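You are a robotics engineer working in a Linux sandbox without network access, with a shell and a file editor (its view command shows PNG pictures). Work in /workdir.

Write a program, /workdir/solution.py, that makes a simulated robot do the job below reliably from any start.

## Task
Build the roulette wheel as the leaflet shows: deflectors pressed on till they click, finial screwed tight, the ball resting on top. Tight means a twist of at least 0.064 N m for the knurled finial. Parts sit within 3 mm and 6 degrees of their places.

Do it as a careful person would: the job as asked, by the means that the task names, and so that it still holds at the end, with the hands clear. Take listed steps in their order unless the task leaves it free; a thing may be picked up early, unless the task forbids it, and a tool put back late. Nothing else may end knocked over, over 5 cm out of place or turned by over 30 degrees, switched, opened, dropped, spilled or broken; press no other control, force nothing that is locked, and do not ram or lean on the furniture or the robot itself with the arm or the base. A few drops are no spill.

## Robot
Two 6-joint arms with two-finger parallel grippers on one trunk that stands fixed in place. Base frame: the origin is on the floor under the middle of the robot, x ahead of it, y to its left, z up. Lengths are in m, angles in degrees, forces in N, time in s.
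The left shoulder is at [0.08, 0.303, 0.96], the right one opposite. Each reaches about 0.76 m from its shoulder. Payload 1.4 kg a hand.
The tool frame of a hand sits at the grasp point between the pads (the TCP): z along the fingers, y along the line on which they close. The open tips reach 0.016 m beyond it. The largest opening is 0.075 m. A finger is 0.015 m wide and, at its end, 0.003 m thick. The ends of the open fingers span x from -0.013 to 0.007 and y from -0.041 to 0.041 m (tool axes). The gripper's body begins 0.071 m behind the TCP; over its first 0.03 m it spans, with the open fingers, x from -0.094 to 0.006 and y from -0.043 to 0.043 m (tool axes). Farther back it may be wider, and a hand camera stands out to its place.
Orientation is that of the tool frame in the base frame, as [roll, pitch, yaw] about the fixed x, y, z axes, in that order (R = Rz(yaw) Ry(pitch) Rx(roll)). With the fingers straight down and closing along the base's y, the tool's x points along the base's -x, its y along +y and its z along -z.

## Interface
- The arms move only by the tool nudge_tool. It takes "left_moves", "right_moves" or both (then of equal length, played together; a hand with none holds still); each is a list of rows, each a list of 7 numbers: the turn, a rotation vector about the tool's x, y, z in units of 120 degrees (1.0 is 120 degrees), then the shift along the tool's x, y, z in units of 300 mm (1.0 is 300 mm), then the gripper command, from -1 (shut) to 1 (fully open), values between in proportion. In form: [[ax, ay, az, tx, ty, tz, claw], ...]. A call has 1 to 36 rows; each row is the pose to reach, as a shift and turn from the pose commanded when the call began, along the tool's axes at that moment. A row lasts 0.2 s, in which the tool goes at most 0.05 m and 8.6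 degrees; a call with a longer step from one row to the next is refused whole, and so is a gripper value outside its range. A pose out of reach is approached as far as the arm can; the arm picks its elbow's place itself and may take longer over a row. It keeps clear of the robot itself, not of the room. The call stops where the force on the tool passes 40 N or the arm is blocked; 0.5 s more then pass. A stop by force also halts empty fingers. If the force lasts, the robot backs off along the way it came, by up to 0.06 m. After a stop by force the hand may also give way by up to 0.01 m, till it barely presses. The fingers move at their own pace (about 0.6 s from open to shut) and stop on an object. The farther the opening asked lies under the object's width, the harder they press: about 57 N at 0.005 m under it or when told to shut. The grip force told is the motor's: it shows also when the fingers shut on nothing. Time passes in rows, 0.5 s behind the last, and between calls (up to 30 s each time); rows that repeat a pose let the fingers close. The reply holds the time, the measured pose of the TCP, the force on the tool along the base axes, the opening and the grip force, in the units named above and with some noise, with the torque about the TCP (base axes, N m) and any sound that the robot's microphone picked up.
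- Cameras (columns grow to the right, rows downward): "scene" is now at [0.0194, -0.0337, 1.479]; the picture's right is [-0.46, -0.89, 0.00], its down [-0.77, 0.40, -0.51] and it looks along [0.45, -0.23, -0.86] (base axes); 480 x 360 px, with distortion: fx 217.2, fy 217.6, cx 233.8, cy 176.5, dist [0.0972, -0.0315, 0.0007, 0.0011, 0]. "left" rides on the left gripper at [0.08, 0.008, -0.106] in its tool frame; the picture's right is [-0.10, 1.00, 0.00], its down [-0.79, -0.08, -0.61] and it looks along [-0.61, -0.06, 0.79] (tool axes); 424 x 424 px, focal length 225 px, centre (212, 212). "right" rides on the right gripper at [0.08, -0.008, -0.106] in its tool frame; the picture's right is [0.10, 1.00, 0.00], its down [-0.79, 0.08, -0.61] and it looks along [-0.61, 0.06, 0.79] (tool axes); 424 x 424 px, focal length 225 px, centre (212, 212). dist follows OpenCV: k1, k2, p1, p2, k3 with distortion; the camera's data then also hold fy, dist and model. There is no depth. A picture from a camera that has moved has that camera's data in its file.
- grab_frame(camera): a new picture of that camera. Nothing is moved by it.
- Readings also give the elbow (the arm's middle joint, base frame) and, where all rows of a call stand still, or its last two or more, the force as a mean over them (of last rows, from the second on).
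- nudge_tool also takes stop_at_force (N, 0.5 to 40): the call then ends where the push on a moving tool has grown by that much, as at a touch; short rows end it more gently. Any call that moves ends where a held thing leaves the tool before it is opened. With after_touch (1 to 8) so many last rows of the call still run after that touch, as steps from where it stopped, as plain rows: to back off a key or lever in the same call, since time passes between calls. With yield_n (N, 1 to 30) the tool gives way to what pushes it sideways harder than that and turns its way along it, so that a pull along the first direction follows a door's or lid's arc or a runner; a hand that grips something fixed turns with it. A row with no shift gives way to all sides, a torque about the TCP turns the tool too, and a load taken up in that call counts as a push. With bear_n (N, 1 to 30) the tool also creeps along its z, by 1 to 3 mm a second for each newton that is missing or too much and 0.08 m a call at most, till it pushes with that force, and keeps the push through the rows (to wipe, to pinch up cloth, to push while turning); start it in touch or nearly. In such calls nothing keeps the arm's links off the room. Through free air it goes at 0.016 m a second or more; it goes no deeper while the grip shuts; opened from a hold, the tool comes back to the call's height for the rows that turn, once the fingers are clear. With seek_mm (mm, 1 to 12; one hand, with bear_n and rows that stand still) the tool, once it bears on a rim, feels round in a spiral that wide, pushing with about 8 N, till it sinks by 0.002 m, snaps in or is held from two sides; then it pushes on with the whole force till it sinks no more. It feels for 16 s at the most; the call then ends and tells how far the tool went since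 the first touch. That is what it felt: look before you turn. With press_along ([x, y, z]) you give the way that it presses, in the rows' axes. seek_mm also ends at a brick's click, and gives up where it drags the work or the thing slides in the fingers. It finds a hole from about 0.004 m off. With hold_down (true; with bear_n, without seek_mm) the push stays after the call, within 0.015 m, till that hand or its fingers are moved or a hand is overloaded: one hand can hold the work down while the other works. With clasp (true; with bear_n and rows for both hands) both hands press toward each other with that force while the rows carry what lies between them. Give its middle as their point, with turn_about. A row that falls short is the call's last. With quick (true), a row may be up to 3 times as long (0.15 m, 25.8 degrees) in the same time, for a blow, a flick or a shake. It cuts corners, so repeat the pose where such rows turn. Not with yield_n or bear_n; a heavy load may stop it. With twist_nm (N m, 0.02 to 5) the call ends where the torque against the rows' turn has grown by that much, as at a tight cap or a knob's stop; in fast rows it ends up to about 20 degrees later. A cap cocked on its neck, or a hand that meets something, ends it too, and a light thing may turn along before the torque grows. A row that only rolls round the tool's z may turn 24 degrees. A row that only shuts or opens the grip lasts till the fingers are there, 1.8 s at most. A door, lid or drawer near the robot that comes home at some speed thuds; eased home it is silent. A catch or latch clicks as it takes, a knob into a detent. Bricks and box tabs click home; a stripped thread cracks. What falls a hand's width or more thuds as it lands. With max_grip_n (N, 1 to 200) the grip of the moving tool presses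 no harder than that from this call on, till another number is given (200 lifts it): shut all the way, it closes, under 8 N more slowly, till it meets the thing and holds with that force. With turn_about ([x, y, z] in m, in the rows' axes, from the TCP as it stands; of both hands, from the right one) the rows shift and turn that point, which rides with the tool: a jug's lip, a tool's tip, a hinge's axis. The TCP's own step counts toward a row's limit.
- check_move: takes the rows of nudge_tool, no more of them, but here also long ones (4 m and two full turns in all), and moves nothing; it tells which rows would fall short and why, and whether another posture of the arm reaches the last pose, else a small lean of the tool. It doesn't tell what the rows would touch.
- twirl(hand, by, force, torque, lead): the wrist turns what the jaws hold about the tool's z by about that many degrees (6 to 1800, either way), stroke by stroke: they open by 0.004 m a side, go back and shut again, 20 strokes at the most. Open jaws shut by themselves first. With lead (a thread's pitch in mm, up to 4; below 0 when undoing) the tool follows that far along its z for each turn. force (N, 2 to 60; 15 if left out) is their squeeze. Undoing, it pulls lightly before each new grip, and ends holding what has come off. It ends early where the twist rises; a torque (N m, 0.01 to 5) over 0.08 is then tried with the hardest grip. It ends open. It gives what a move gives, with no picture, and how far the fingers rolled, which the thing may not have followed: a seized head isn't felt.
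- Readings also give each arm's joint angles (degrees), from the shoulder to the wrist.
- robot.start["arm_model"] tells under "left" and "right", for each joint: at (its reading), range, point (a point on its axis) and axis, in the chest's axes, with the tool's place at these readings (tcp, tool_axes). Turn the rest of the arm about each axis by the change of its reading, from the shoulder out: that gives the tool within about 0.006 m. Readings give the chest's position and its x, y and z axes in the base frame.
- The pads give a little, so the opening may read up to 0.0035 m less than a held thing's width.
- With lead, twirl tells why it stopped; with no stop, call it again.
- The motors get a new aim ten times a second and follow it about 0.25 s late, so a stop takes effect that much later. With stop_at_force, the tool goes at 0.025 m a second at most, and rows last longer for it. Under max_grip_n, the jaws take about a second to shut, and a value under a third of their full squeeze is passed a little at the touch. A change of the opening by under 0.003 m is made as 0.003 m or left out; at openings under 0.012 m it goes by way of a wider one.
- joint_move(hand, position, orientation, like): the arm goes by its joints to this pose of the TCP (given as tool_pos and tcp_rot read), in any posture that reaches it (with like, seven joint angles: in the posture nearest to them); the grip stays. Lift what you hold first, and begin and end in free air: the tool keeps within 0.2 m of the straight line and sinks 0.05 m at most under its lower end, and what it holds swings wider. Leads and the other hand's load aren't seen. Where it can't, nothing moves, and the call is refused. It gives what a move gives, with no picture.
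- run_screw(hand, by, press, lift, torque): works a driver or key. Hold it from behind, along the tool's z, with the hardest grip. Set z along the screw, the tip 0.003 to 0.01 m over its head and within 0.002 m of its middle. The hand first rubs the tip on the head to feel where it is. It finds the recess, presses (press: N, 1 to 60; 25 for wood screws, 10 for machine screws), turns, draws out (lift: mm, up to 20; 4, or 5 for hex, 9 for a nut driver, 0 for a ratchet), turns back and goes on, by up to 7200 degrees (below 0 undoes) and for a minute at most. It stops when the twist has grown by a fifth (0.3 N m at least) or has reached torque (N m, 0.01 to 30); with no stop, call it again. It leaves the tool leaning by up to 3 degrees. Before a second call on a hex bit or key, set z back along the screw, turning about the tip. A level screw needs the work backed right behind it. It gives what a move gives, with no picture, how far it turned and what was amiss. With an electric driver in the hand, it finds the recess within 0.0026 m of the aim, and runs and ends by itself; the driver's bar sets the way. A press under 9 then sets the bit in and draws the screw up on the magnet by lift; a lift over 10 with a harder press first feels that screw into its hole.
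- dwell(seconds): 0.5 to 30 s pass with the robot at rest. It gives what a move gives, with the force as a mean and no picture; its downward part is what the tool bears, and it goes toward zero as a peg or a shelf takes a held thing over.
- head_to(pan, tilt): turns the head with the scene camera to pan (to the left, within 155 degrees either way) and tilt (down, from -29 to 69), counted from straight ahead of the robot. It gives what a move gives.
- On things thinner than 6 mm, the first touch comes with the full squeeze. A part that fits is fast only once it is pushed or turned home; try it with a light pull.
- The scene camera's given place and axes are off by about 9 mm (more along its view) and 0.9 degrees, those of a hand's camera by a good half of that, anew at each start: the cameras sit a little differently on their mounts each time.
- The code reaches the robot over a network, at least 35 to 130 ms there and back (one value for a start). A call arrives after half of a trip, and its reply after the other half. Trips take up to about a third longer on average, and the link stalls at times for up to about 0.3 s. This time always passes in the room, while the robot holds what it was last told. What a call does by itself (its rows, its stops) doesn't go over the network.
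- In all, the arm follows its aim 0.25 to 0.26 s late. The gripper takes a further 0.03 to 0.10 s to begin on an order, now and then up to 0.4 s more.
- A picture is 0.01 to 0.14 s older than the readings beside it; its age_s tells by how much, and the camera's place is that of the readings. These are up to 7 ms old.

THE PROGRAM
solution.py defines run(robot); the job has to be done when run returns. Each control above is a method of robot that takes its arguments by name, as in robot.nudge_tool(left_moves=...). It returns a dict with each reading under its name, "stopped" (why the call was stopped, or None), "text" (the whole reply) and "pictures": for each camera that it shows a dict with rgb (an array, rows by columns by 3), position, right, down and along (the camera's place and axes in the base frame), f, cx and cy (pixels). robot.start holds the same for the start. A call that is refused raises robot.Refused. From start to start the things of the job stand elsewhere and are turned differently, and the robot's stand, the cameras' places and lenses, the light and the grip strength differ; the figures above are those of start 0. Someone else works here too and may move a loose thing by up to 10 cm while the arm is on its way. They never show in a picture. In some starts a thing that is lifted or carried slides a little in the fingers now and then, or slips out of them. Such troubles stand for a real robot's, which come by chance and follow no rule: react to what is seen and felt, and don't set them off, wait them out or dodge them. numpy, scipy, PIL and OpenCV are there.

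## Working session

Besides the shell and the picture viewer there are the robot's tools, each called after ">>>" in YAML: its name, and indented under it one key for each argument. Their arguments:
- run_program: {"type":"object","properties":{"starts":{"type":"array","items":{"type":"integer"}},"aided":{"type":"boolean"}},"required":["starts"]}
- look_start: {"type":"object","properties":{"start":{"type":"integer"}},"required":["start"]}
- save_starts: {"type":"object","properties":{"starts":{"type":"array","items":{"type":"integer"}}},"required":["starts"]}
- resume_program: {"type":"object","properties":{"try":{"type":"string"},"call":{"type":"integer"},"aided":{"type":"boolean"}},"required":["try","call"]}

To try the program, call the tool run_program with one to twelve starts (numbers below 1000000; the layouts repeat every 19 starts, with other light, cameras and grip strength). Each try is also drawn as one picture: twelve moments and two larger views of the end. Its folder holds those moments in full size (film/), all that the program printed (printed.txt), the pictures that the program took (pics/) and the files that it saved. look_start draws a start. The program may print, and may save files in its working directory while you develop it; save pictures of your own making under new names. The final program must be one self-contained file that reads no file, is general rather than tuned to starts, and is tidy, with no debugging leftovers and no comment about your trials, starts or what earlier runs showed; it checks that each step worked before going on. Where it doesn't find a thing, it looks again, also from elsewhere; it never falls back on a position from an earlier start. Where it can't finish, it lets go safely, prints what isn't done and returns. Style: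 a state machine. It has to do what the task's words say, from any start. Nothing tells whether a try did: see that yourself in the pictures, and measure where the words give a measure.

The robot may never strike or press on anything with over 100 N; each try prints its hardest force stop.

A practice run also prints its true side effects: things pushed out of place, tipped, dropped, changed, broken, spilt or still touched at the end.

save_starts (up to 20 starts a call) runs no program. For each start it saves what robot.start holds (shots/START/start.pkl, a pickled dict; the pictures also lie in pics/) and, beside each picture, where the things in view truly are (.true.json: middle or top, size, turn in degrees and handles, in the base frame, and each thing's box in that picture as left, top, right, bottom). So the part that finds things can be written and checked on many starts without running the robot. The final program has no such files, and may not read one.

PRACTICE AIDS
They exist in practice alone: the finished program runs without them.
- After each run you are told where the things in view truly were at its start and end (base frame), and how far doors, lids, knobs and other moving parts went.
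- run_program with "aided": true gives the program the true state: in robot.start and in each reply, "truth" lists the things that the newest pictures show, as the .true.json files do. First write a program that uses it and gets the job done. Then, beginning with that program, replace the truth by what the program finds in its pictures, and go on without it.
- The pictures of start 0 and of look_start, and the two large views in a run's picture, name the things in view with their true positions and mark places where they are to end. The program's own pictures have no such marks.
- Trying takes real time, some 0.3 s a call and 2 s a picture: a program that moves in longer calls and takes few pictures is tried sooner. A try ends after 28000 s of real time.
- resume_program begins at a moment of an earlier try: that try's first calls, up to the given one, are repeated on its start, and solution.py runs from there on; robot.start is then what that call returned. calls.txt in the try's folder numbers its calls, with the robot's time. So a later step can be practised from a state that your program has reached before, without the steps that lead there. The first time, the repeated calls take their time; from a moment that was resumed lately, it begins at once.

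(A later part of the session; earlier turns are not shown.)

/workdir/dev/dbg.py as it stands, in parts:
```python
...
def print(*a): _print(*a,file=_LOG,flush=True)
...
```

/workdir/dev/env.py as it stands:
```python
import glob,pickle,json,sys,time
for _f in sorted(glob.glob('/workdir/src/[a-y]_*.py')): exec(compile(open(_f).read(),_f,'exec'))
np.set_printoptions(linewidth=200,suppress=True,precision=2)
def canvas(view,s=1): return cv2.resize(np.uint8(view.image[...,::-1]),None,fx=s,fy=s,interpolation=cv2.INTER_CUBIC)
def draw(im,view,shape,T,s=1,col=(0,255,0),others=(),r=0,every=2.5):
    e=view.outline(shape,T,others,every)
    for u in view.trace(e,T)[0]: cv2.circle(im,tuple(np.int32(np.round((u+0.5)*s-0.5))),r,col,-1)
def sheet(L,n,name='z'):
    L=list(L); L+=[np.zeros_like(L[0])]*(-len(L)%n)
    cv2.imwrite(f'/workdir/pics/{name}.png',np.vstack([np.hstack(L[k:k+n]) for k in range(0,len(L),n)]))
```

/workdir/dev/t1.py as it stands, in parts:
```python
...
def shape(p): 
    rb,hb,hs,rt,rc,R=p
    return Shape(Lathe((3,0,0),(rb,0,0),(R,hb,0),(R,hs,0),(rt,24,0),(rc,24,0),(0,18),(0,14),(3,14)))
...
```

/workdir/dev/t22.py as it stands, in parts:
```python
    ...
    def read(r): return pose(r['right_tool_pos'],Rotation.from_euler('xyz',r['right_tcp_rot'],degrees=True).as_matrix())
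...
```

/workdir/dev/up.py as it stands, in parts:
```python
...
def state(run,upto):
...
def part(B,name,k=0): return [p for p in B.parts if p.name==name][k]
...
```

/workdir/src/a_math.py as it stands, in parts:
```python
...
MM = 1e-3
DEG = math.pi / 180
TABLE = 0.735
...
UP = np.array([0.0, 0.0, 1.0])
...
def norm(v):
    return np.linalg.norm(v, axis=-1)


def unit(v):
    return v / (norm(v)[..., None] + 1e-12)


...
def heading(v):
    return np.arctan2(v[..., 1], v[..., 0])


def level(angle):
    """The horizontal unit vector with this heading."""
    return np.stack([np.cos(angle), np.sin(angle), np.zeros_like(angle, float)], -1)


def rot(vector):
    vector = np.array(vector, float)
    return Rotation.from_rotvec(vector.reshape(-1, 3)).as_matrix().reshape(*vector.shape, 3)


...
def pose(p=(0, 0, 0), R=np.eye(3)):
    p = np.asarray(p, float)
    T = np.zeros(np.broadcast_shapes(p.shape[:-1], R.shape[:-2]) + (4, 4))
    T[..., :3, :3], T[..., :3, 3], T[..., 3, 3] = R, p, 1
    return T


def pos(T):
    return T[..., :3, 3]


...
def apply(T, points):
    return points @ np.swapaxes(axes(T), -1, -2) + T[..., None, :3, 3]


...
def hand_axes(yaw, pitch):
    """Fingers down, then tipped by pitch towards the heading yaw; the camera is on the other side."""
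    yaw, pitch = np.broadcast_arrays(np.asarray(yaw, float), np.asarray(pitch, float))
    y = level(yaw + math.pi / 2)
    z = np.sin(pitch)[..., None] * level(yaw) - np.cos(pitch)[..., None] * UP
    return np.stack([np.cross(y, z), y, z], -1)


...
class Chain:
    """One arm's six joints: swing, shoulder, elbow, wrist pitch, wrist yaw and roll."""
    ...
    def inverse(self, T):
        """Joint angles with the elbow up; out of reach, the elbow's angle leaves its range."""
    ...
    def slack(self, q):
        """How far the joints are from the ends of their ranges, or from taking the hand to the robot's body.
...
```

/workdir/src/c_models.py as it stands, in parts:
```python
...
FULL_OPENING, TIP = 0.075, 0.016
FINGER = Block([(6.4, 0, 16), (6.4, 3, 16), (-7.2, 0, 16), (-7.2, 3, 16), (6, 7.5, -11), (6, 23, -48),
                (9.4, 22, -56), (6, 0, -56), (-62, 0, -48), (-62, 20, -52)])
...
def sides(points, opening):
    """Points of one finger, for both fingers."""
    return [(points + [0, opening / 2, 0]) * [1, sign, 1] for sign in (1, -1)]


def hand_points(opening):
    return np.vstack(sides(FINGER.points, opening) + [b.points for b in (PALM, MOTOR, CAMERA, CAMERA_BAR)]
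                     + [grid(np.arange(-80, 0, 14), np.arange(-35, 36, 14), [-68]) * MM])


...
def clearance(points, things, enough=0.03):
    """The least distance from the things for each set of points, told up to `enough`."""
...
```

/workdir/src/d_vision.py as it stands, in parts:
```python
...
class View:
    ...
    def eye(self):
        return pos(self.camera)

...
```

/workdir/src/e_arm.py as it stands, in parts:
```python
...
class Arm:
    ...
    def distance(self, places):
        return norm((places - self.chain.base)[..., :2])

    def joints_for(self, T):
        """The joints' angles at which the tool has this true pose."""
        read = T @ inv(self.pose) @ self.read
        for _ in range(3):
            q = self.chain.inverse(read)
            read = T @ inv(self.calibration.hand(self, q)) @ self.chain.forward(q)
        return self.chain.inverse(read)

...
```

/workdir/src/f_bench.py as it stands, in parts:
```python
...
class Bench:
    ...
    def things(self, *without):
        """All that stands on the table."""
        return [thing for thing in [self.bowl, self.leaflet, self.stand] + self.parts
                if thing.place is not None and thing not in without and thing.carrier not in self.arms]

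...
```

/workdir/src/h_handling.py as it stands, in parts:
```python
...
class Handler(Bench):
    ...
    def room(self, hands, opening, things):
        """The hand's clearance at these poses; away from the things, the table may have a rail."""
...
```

```bash
cd /workdir && cat > dev/t_roll.py <<'E'
exec(open('/workdir/dev/env.py').read())
ch=Chain([0.06,-0.3,0.96])
for roll in (0,10,20,30,35,40,45,50,55):
    best=None
    for p in np.arange(58,80,0.5):
      for yaw in range(-12,13,3):
       for x in (5,3,0,-3):
        R=hand_axes(yaw*DEG,p*DEG)@rot([0,0,roll*DEG]); y=R[:,1]*np.sign(R[2,1]+1e-9); n=unit(y*[1,1,0])
        # the upper pad's point (x,14.5) on the rim; the lower finger closes till it meets the hub
        rim=0.0122*n+0.034*UP
        for w in np.arange(0.018,0.05,0.0005)[::-1]:
            T=pose(rim-R@np.array([x*MM,0,14.5*MM])-y*w/2,R)
            low=apply(T,sides(FINGER.points,w)[0 if R[2,1]<0 else 1]); 
            if (norm(low[:,:2])[low[:,2]<0.034]).min(initial=1)<0.0122: break
        pts=apply(T,hand_points(w+0.006)); nf=2*len(FINGER.points)
        if pts[nf:,2].min()<0.003 or pts[:nf,2].min()<0.011: continue
        rs=np.arange(0.7,0.8,0.0005); q=ch.inverse(pose(pos(T)+np.column_stack([0.06+rs,-0.3+0*rs,0*rs+TABLE]),R)); ok=q[:,2]>25*DEG
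        if ok.any() and (best is None or rs[ok].max()>best[0]): best=(rs[ok].max(),p,yaw,x,w,pts[nf:,2].min(),pts[:nf,2].min())
    print(roll,best and np.round(best,4).tolist())
E
python3 dev/t_roll.py
```

```text
0 [0.7425, 65.0, 0.0, 5.0, 0.024, 0.0033, 0.0321]
10 [0.7405, 64.0, -3.0, 5.0, 0.0245, 0.0041, 0.0273]
20 [0.7415, 64.0, -9.0, 5.0, 0.026, 0.0037, 0.0223]
30 [0.744, 64.0, -9.0, 5.0, 0.028, 0.0038, 0.017]
35 [0.7465, 64.5, -12.0, 5.0, 0.0295, 0.0032, 0.0139]
40 [0.7465, 64.0, -12.0, 5.0, 0.031, 0.0059, 0.011]
45 None
50 None
55 None
```

```bash
cd /workdir && cat > dev/t_push.py <<'E'
exec(open('/workdir/dev/up.py').read())
B=state('057_start2',77); arm=B.arms[0]; w=part(B,'wheel')
for p in B.parts:
    if p.name in('spacer','bearing','deflector')+tuple(sys.argv[1:]): p.place=None
radial=heading(pos(w.pose)-arm.chain.base); others=B.things(w)
P=hand_points(0.075)
res=[]
for side in (1,-1):
    for pitch in range(66,92,2):
      for a in range(0,41,5):
        for h in (0.020,0.025):
            n=level(radial+side*(a+90)*DEG); fw=level(radial+side*a*DEG)
            R=hand_axes(radial+side*a*DEG,pitch*DEG)@rot([0,0,side*90*DEG]); assert R[:,0]@n>0.99
            tip=np.array([6.4*MM,-np.sign(R[2,1])*0.039,TIP])
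            T=pose(pos(w.pose)+h*UP-0.0122*n+0.006*fw-R@tip,R); d=level(radial+side*(a+90+10)*DEG)
            L=np.arange(-0.006,0.05,0.003); Ts=pose(pos(T)+np.outer(L,d),R); q=arm.joints_for(Ts)
            pts=apply(Ts,P); room=np.minimum(clearance(pts,others),pts[...,2].min(-1)-TABLE)
            wp=apply(pose(pos(w.pose)+np.outer(np.maximum(L,0),d),np.eye(3)),w.shape.points); wr=clearance(wp,others)
            disc=clearance(apply(pose(pos(T)-0.004*n,R),P)[None],[w])[0]
            ok=(q[:,2]>27*DEG)&(arm.chain.slack(q)>3*DEG)&(room>0.006)&(wr>0.006)&(disc>0.003); m=np.argmin(ok) if not ok.all() else len(L)
            if m>3: res.append((arm.distance(pos(w.pose))-arm.distance(pos(w.pose)+L[m-1]*d),side,pitch,a,h,L[m-1],room[:m].min(),disc,q[:m,2].min()/DEG))
res.sort(reverse=True)
for s in(1,-1):
  for r in [r for r in res if r[1]==s][:7]: print('gain %.4f side %d pitch %d a %d h %.3f L %.3f room %.4f disc %.4f elbow %.0f'%r)
E
OMP_NUM_THREADS=1 python3 dev/t_push.py; echo; OMP_NUM_THREADS=1 python3 dev/t_push.py ball
```

```text
gain 0.0068 side 1 pitch 72 a 0 h 0.025 L 0.048 room 0.0068 disc 0.0038 elbow 28
gain 0.0046 side 1 pitch 74 a 0 h 0.025 L 0.030 room 0.0066 disc 0.0038 elbow 31
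gain 0.0025 side 1 pitch 76 a 0 h 0.025 L 0.015 room 0.0062 disc 0.0038 elbow 34
gain 0.0025 side 1 pitch 74 a 0 h 0.020 L 0.015 room 0.0063 disc 0.0038 elbow 30

gain 0.0068 side 1 pitch 72 a 0 h 0.025 L 0.048 room 0.0068 disc 0.0038 elbow 28
gain 0.0046 side 1 pitch 74 a 0 h 0.025 L 0.030 room 0.0066 disc 0.0038 elbow 31
gain 0.0025 side 1 pitch 76 a 0 h 0.025 L 0.015 room 0.0062 disc 0.0038 elbow 34
gain 0.0025 side 1 pitch 74 a 0 h 0.020 L 0.015 room 0.0063 disc 0.0038 elbow 30
```

```bash
cd /workdir; cat mk.sh; wc -l src/*.py; cat src/a_math.py
```

```text
#!/bin/bash
# usage: mk.sh [dev files...]   builds solution.py
cd /workdir
cat src/[a-z]_*.py > solution.py
for f in "$@"; do cat dev/$f.py >> solution.py; done
python3 -m py_compile solution.py && wc -l solution.py
   209 src/a_math.py
     4 src/a_trace.py
   154 src/b_shapes.py
   206 src/c_models.py
   357 src/d_vision.py
   296 src/e_arm.py
   355 src/f_bench.py
   283 src/h_handling.py
   260 src/k_fitting.py
   157 src/z_machine.py
  2281 total
"""Builds the roulette wheel of the leaflet.

Lengths are in metres and angles in radians.  A pose is a 4 x 4 matrix; "true" poses are those in
the table's frame, as the cameras measure them, "read" poses those that the motors report.
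"""
import math
from dataclasses import dataclass
from enum import Enum

import cv2
import numpy as np
from scipy.spatial import ConvexHull, KDTree
from scipy.spatial.transform import Rotation

MM = 1e-3
DEG = math.pi / 180
TABLE = 0.735
PLATE_CORNER = np.array([0.16, 0.44, 0.85])    # of the plate on which the arms stand
UP = np.array([0.0, 0.0, 1.0])


# ------------------------------------------------------------------------------------ geometry

def norm(v):
    return np.linalg.norm(v, axis=-1)


def unit(v):
    return v / (norm(v)[..., None] + 1e-12)


def dot(a, b):
    return (a * b).sum(-1)


def wrap(angle, period=2 * math.pi):
    return (angle + period / 2) % period - period / 2


def heading(v):
    return np.arctan2(v[..., 1], v[..., 0])


def level(angle):
    """The horizontal unit vector with this heading."""
    return np.stack([np.cos(angle), np.sin(angle), np.zeros_like(angle, float)], -1)


def rot(vector):
    vector = np.array(vector, float)
    return Rotation.from_rotvec(vector.reshape(-1, 3)).as_matrix().reshape(*vector.shape, 3)


def rotvec(R):
    return Rotation.from_matrix(R.reshape(-1, 3, 3).copy()).as_rotvec().reshape(R.shape[:-1])


def pose(p=(0, 0, 0), R=np.eye(3)):
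    p = np.asarray(p, float)
    T = np.zeros(np.broadcast_shapes(p.shape[:-1], R.shape[:-2]) + (4, 4))
    T[..., :3, :3], T[..., :3, 3], T[..., 3, 3] = R, p, 1
    return T


def pos(T):
    return T[..., :3, 3]


def axes(T):
    return T[..., :3, :3]


def inv(T):
    R = np.swapaxes(axes(T), -1, -2)
    return pose(-(R @ T[..., :3, 3:])[..., 0], R)


def apply(T, points):
    return points @ np.swapaxes(axes(T), -1, -2) + T[..., None, :3, 3]


def moved(T, step):
    """T shifted by step[:3] and turned about its own origin by step[3:], in the outer axes."""
    step = np.asarray(step, float)
    return pose(pos(T) + step[..., :3], rot(step[..., 3:]) @ axes(T))


def gap(A, B):
    """The step that takes pose B to pose A."""
    return np.concatenate([pos(A) - pos(B), rotvec(axes(A) @ np.swapaxes(axes(B), -1, -2))], -1)


def raised(T, height):
    return pose(pos(T) + np.multiply.outer(height, UP), axes(T))


def upright(p, yaw=0.0):
    return pose(p, rot(np.multiply.outer(yaw, UP)))


def tilt_of(T):
    return math.acos(np.clip(T[2, 2], -1, 1))


def hand_axes(yaw, pitch):
    """Fingers down, then tipped by pitch towards the heading yaw; the camera is on the other side."""
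    yaw, pitch = np.broadcast_arrays(np.asarray(yaw, float), np.asarray(pitch, float))
    y = level(yaw + math.pi / 2)
    z = np.sin(pitch)[..., None] * level(yaw) - np.cos(pitch)[..., None] * UP
    return np.stack([np.cross(y, z), y, z], -1)


def grid(*ranges):
    return np.stack(np.meshgrid(*ranges, indexing='ij'), -1).reshape(-1, len(ranges))


def steps(reach, step):
    count = round(reach / step)
    return np.arange(-count, count + 1) * step


def spread(shift, turn):
    return np.repeat([shift, turn], 3).astype(float)


# ---------------------------------------------------------------------------------- kinematics

class Chain:
    """One arm's six joints: swing, shoulder, elbow, wrist pitch, wrist yaw and roll."""
    SHOULDER, UPPER, FORE, ELBOW_BEND, WRIST = 0.02, 0.264, 0.2523, 13.77 * DEG, 0.0741
    TOOL, CAMERA = np.array([0.044, 0.0, 0.1663]), np.array([0.1, 0.0, -0.125])
    HAND = np.vstack([grid([-0.094, 0.006], [-0.046, 0.046], [-0.06]), grid([0], [-0.046, 0.046], [0.016])])
    LOW = np.array([-140, -88, 17, -88, -88, -118]) * DEG
    HIGH = np.array([140, 118, 175, 88, 88, 118]) * DEG
    MASSES = np.array([1.4, 1.0, 0.8, 0.9])

    def __init__(self, base):
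        self.base = np.asarray(base, float)

    def frames(self, q):
        """The tool's pose, a point on each joint's axis, and the axes."""
        out, side = level(q[..., 0]), level(q[..., 0] + math.pi / 2)

        def along(angle):
            return np.sin(angle)[..., None] * out + np.cos(angle)[..., None] * UP

        shoulder = self.base + self.SHOULDER * out
        elbow = shoulder + self.UPPER * along(q[..., 1])
        wrist = elbow + self.FORE * along(q[..., 1] + q[..., 2] - self.ELBOW_BEND)
        link = along(q[..., 1:4].sum(-1))
        centre = wrist + self.WRIST * link
        hinge = np.cross(link, side)
        z = np.cos(q[..., 4:5]) * link + np.sin(q[..., 4:5]) * side
        x = -np.cos(q[..., 5:]) * hinge - np.sin(q[..., 5:]) * np.cross(z, hinge)
        R = np.stack([x, np.cross(z, x), z], -1)
        points = np.stack([self.base + 0 * out, shoulder, elbow, wrist, centre, centre], -2)
        joints = np.stack([UP + 0 * out, side, side, side, hinge, z], -2)
        return pose(centre + R @ self.TOOL, R), points, joints

    def forward(self, q):
        return self.frames(q)[0]

    def jacobian(self, q):
        T, points, joints = self.frames(q)
        return np.hstack([np.cross(joints, pos(T) - points), joints]).T

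    def weight_torques(self, q):
        T, points, joints = self.frames(q)
        p = np.moveaxis(points, -2, 0)
        centres = [(p[1] + p[2]) / 2, (p[2] + p[3]) / 2, p[4], (2 * p[4] + pos(T)) / 3]
        torques = np.zeros(q.shape)
        for centre, mass, last in zip(centres, self.MASSES, (2, 3, 4, 6)):
            torques[..., :last] -= 9.81 * mass * dot(np.cross(centre[..., None, :] - points, UP), joints)[..., :last]
        return torques

    def inverse(self, T):
        """Joint angles with the elbow up; out of reach, the elbow's angle leaves its range."""
        x, z = T[..., :3, 0], T[..., :3, 2]
        centre = pos(T) - axes(T) @ self.TOOL - self.base
        swing = heading(centre)
        out, side = level(swing), level(swing + math.pi / 2)
        lean = np.arctan2(dot(z, out), z[..., 2]) % (2 * math.pi)
        r = dot(centre, out) - self.SHOULDER - self.WRIST * np.sin(lean)
        h = centre[..., 2] - self.WRIST * np.cos(lean)
        cosine = (r * r + h * h - self.UPPER ** 2 - self.FORE ** 2) / (2 * self.UPPER * self.FORE)
        bend = np.arccos(np.clip(cosine, -1, 1))
        shoulder = np.arctan2(r, h) - np.arctan2(self.FORE * np.sin(bend),
                                                 self.UPPER + self.FORE * np.cos(bend))
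        elbow = bend + self.ELBOW_BEND - np.maximum(cosine - 1, 0)
        hinge = unit(np.cross(z, side))
        roll = np.arctan2(-dot(x, np.cross(z, hinge)), -dot(x, hinge))
        yaw = np.arcsin(np.clip(dot(z, side), -1, 1))
        return np.stack([swing, shoulder, elbow, lean - shoulder - elbow, yaw, roll], -1)

    def slack(self, q):
        """How far the joints are from the ends of their ranges, or from taking the hand to the robot's body.

        The camera also keeps out of the space right above the plate, from where it would see nothing else.
        """
        points = apply(self.forward(q), np.vstack([self.CAMERA, self.HAND]))
        beyond = np.stack([points[..., 0], abs(points[..., 1]), points[..., 2]], -1) - PLATE_CORNER
        room = np.min([norm(points[..., 0, :] - self.base) - 0.125, beyond[..., 1:, :].max(-1).min(-1) - 0.018,
                       (beyond[..., 0, :] - 0.08 * UP).max(-1) - 0.03], 0)
        return np.minimum(np.minimum(q - self.LOW, self.HIGH - q).min(-1), room / 0.2)

    @staticmethod
    def strain(q):
        """A cost for a nearly straight elbow, at which the joints' friction reads as a great force."""
        return (np.maximum(52 * DEG - q[..., 2], 0) / (16 * DEG)) ** 2
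```

```bash
cd /workdir; cat src/e_arm.py
```

```text
# --------------------------------------------------------------------------- calibration and arms

class Trouble(Exception):
    """A step did not work out as planned."""


class Calibration:
    """A Kalman filter over the errors of both arms' readings and the places of the things seen.

    An arm's errors: six joint offsets, shift and tilt of its base, the give of three joints under
    weight, a step in the tool's frame, and what is left over in each joint at the present posture.
    """
    LEFT_OVER = np.full(6, 0.12 * DEG)
    SIGMAS = np.hstack([np.array([0.8, 0.6, 0.6, 2.5, 1.5, 4]) * DEG, [5 * MM] * 3, [0.3 * DEG, 0.5 * DEG],
                        [0.001, 0.002, 0.003], spread(0.8 * MM, 0.25 * DEG), LEFT_OVER])
    SIZE = len(SIGMAS)

    def __init__(self):
        self.errors = np.zeros((2, self.SIZE))
        self.errors[:, 10:14] = -0.7 * DEG, 0.0008, 0, 0.0055
        self.things, self.postures = [], np.zeros((2, 6))
        self.covariance = variances(self.SIGMAS, self.SIGMAS)

    def span(self, item):
        if isinstance(item, Thing):
            return 2 * self.SIZE + 6 * self.things.index(item) + np.arange(6)
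        return item.index * self.SIZE + np.arange(self.SIZE)

    def put(self, thing, T, covariance):
        """Starts afresh with a thing at about this pose."""
        if thing not in self.things:
            self.things.append(thing)
            self.covariance = np.pad(self.covariance, (0, 6))
        span = self.span(thing)
        thing.carrier, thing.place = None, T
        self.covariance[span], self.covariance[:, span] = 0, 0
        self.covariance[np.ix_(span, span)] = covariance

    def loosen(self, thing):
        """Allows that a thing was nudged, or does not rest quite flat."""
        span = self.span(thing)
        self.covariance[span, span] += np.array([4 * MM, 4 * MM, 0.8 * MM, 0.7 * DEG, 0.7 * DEG, 2 * DEG]) ** 2

    def hand(self, arm, q, errors=None):
        """The true pose of the tool at these angles of the joints."""
        e = self.errors[arm.index] if errors is None else errors
        bent = q + e[..., :6] + e[..., 20:]
        bent[..., 1:4] += e[..., 11:14] * arm.chain.weight_torques(q)[..., 1:4]
        base = pose(arm.chain.base + e[..., 6:9], rot(e[..., 9:11] @ np.eye(2, 3))) @ pose(-arm.chain.base)
        return base @ arm.chain.forward(bent) @ pose(e[..., 14:17], rot(e[..., 17:20]))

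    def visit(self, arm, q):
        """Turns to another posture: what was left over at the last one fades as the joints move on."""
        keep, rest = math.exp(-norm(q - self.postures[arm.index]) / (40 * DEG)), self.span(arm)[-6:]
        self.postures[arm.index] = q
        self.errors[arm.index, -6:] *= keep
        self.covariance[rest] *= keep
        self.covariance[:, rest] *= keep
        self.covariance[rest, rest] += (1 - keep ** 2) * self.LEFT_OVER ** 2

    def slopes(self, view, thing):
        """How a thing seems to step in a view with each of the unknowns."""
        hands = self.hand(view.arm, view.links, self.errors[view.arm.index] + 1e-5 * np.eye(self.SIZE))
        slopes = np.zeros((6, len(self.covariance)))
        slopes[:, self.span(view.arm)] = gap(view.hand @ inv(hands) @ thing.pose, thing.pose).T / 1e-5
        slopes[:, self.span(thing)] = np.eye(6)
        return slopes

    def doubt(self, view, thing):
        """How far from its pose a thing may seem to be in a view."""
        view.recall()
        slopes = self.slopes(view, thing)
        return slopes @ self.covariance @ slopes.T + misreading(view.eye, thing)

    def surprise(self, view, thing, found):
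        step = gap(found.pose, thing.pose)
        return step @ np.linalg.solve(self.doubt(view, thing), step)

    def learn(self, view, thing, found):
        """Takes in a fit that began from the thing's pose and its doubt."""
        doubt = self.doubt(view, thing)
        gain = self.covariance @ self.slopes(view, thing).T @ np.linalg.inv(doubt)
        change = gain @ gap(found.pose, thing.pose)
        self.covariance -= gain @ (doubt - found.covariance) @ gain.T
        self.errors += change[:2 * self.SIZE].reshape(2, -1)
        for other, step in zip(self.things, change[2 * self.SIZE:].reshape(-1, 6)):
            if other.place is not None and not other.carrier:
                other.place = moved(other.place, step)
        view.recall()

    def save(self):
        return self.errors.copy(), self.covariance.copy(), self.postures.copy(), [t.place for t in self.things]

    def restore(self, saved):
        self.errors, self.covariance, self.postures, places = saved
        for thing, place in zip(self.things, places):
            thing.place = place


class HandView(View):
    """A picture of a hand's camera, which keeps the posture that it was taken in."""

    def __init__(self, arm, picture):
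        super().__init__(picture['rgb'], None, picture['f'], (picture['cx'] - 0.5, picture['cy'] - 0.5))
        self.arm, self.links, self.opening = arm, arm.links, arm.opening
        self.recall()

    def recall(self):
        """Brings the camera's pose up to date with the calibration."""
        self.arm.calibration.visit(self.arm, self.links)
        self.hand = self.arm.calibration.hand(self.arm, self.links)
        self.camera = self.hand @ self.arm.mount

    def without_hand(self):
        self.recall()
        for corners in sides(FINGER.corners, self.opening) + [PALM.corners]:
            self.cover(apply(self.hand, corners))
        self.cover_shape(PLATE, np.eye(4))
        return self

    def share_in_sight(self, thing):
        """How much of a thing's outline lies in the open part of the picture, if it is near enough."""
        self.recall()
        edges = self.outline(thing.shape, thing.pose, every=5, whole=True)
        points = apply(thing.pose, edges[:, :3])
        return np.mean(self.shows(self.project(points)) & (norm(points - self.eye) < 0.5)) if len(points) else 0.0

    def spot(self, kind, place):
        """The best fit of a kind of part near a place, with its pose in the hand's frame."""
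        found = spot_part(self, kind, place)
        found.pose = inv(self.hand) @ found.pose
        return found


class Arm:
    """One arm: its readings, its command, its camera, and its moves in true poses."""
    ROW_SHIFT, ROW_TURN, MOST_ROWS = 0.04, 7.5 * DEG, 36
    PLAY = np.array([0.14, 0, 0, 0, 0.09, 0.04]) * DEG
    STIFFNESS = np.array([80, 80, 80, 10, 10, 10])
    DEAD = PLAY + np.array([0.14, 0.32, 0.18, 0.14, 0.16, 0.18]) * DEG

    def __init__(self, robot, side, calibration):
        self.robot, self.side, self.calibration = robot, side, calibration
        self.index, self.sign = (0, 1) if side == 'left' else (1, -1)
        self.chain = Chain(np.add(robot.start['chest position'], [0.06, 0.3 * self.sign, 0]))
        self.q, self.play, self.sounds = None, np.zeros(6), ''
        self.take(robot.start)
        self.command, self.sag, self.taken_up = self.read, np.zeros(6), np.zeros(6)
        self.claw = 1.0
        self.held = None
        self.mount = self.first_mount = inv(self.read) @ camera_of(robot.start['pictures'][side])

    def take(self, reply):
        self.reply = reply
        turn = Rotation.from_euler('xyz', reply[self.side + '_tcp_rot'], degrees=True)
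        self.read = pose(reply[self.side + '_tool_pos'], turn.as_matrix())
        self.opening = reply[self.side + '_gripper_width']
        self.force = np.array(reply[self.side + '_force'])
        self.sounds += str(reply.get('heard') or '')
        before, self.q = self.q, self.chain.inverse(self.read)
        if before is not None:
            self.play = np.clip(self.play - (self.q - before), -self.PLAY, self.PLAY)
        self.calibration.visit(self, self.links)

    @property
    def links(self):
        """The joints' angles, which trail the motors' by their play."""
        return self.q + self.play

    @property
    def pose(self):
        return self.calibration.hand(self, self.links)

    def distance(self, places):
        return norm((places - self.chain.base)[..., :2])

    def joints_for(self, T):
        """The joints' angles at which the tool has this true pose."""
        read = T @ inv(self.pose) @ self.read
        for _ in range(3):
            q = self.chain.inverse(read)
            read = T @ inv(self.calibration.hand(self, q)) @ self.chain.forward(q)
        return self.chain.inverse(read)

    def reaches(self, T):
        """The joints' slack at true poses."""
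        return self.chain.slack(self.joints_for(T))

    def send(self, commands, touching=False, **options):
        """Runs through commanded poses, a row each.  In free air, notes how the joints sag."""
        for first in range(0, len(commands), self.MOST_ROWS):
            batch = np.array(commands[first:first + self.MOST_ROWS])
            relative = inv(self.command) @ batch
            rows = np.column_stack([rotvec(axes(relative)) / (120 * DEG), pos(relative) / 0.3,
                                    np.full(len(batch), self.claw)])
            self.take(self.robot.nudge_tool(**{self.side + '_moves': rows.tolist()}, **options))
            for turn in np.diff(self.chain.inverse(np.array([self.command, *batch])), axis=0):
                self.taken_up = np.clip(self.taken_up + turn, -self.DEAD, self.DEAD)
            self.command = batch[-1]
            if self.reply['stopped']:
                self.command = self.read
                return False
            if 'out of reach' in self.reply['text']:
                self.command = self.chain.forward(self.links + self.taken_up + self.sag)
                return False
        if not touching:
            self.sag += 0.7 * (self.chain.inverse(self.command) - self.links - self.taken_up - self.sag)
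        return True

    def eased(self, path, pace=1.0):
        """The poses of path(0..1) in rows that begin and end gently."""
        fine = gap(path(np.linspace(0, 1, 21)[1:]), path(np.linspace(0, 1, 21)[:-1]))
        rows = 20 * max(norm(fine[:, :3]).max() / self.ROW_SHIFT, norm(fine[:, 3:]).max() / self.ROW_TURN) / pace
        speeds = np.ones(max(1, math.ceil(rows)))
        if len(speeds) > 1:
            speeds = np.hstack([0.4, speeds, 0.5, 0.15])
        return path(np.cumsum(speeds) / speeds.sum())

    def swing(self, goal, pace=1.0):
        """Goes to a posture, straight in the joints' space."""
        for _ in range(5):
            q = self.chain.inverse(self.command)
            if self.send(self.eased(lambda u: self.chain.forward(q + np.outer(u, goal + self.sag - q)), pace)):
                return
            if not self.reply['stopped'] and abs(self.q - goal).max() < 10 * DEG:
                return
            if not self.chain.strain(self.q):
                break
            pace = min(pace, 0.4)
        raise Trouble(f'the {self.side} arm was stopped: {self.reply["stopped"] or "out of reach"}')

    def glide(self, command, pace=1.0, **options):
        """Moves the commanded pose in a straight line."""
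        step = gap(command, self.command)
        return self.send(self.eased(lambda u: moved(self.command, np.outer(u, step)), pace), **options)

    def command_for(self, T, push=(0, 0, 0)):
        """The command that takes the tool to a true pose, there to push with the fingertips by a force."""
        goal = self.joints_for(T)
        take_up = np.clip(self.taken_up + 3 * (goal - self.links), -self.DEAD, self.DEAD)
        give = np.hstack([push, np.cross(TIP * T[:3, 2], push)]) @ self.chain.jacobian(goal) / self.STIFFNESS
        return self.chain.forward(goal + self.sag + take_up + give)

    def line(self, T, push=(0, 0, 0), **options):
        return self.glide(self.command_for(T, push), 0.3, **options)

    def miss(self, T):
        """How far the fingertips are from a pose; height counts less, a degree as a millimetre."""
        tips = pose([0, 0, TIP])
        step = gap(T @ tips, self.pose @ tips)
        return max(norm(step[:2]), abs(step[2]) / 1.5, norm(step[3:] * [1, 1, 0.5]) * 0.7 * MM / DEG)

    def settle(self, T, within=0.7 * MM):
        """Moves and corrects till the soft joints have truly brought the tool to a pose."""
        sag, stalls = self.sag.copy(), 0
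        for _ in range(7):
            if self.miss(T) < within:
                return
            before = self.pose
            self.line(T)
            stalls = stalls + 1 if self.miss(T) > max(3 * MM, 2.5 * self.miss(before)) else 0
            if stalls > 1:
                self.sag = sag
                trace('blocked', self.miss(T) / MM, self.force)
                raise Trouble(f'something is in the way of the {self.side} hand')

    def rise(self, height, **options):
        self.line(raised(self.pose, height), **options)

    def dab(self, T):
        """Comes down through a pose by the shoulder alone, which is surer than by three sticking joints."""
        shoulder = np.eye(6)[1]
        turn = shoulder / self.distance(pos(T))
        self.settle(self.calibration.hand(self, self.joints_for(T) - 3 * MM * turn), 0.5 * MM)
        goal = self.chain.inverse(self.command) + 11 * MM * turn + shoulder * (self.DEAD - self.taken_up)
        self.glide(self.chain.forward(goal), 0.2, touching=True)

    def set_opening(self, opening, **options):
        self.claw = float(np.clip(2 * opening / FULL_OPENING - 1, -1, 1))
        self.send([self.command] * 2, touching=True, **options)

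    def picture(self):
        return HandView(self, self.robot.grab_frame(camera=self.side)['pictures'][self.side])

    def view(self):
        return self.picture().without_hand()

    def clearance(self, T, things, floor=0.0):
        """How near the hand, with what it holds, comes to the things at true poses."""
        points = hand_points(self.opening)
        if self.held:
            points = np.vstack([points, apply(self.held.place, self.held.shape.points)])
        points = apply(T, points)
        return np.minimum(clearance(points, things), points[..., 2].min(-1) - TABLE - floor)
```

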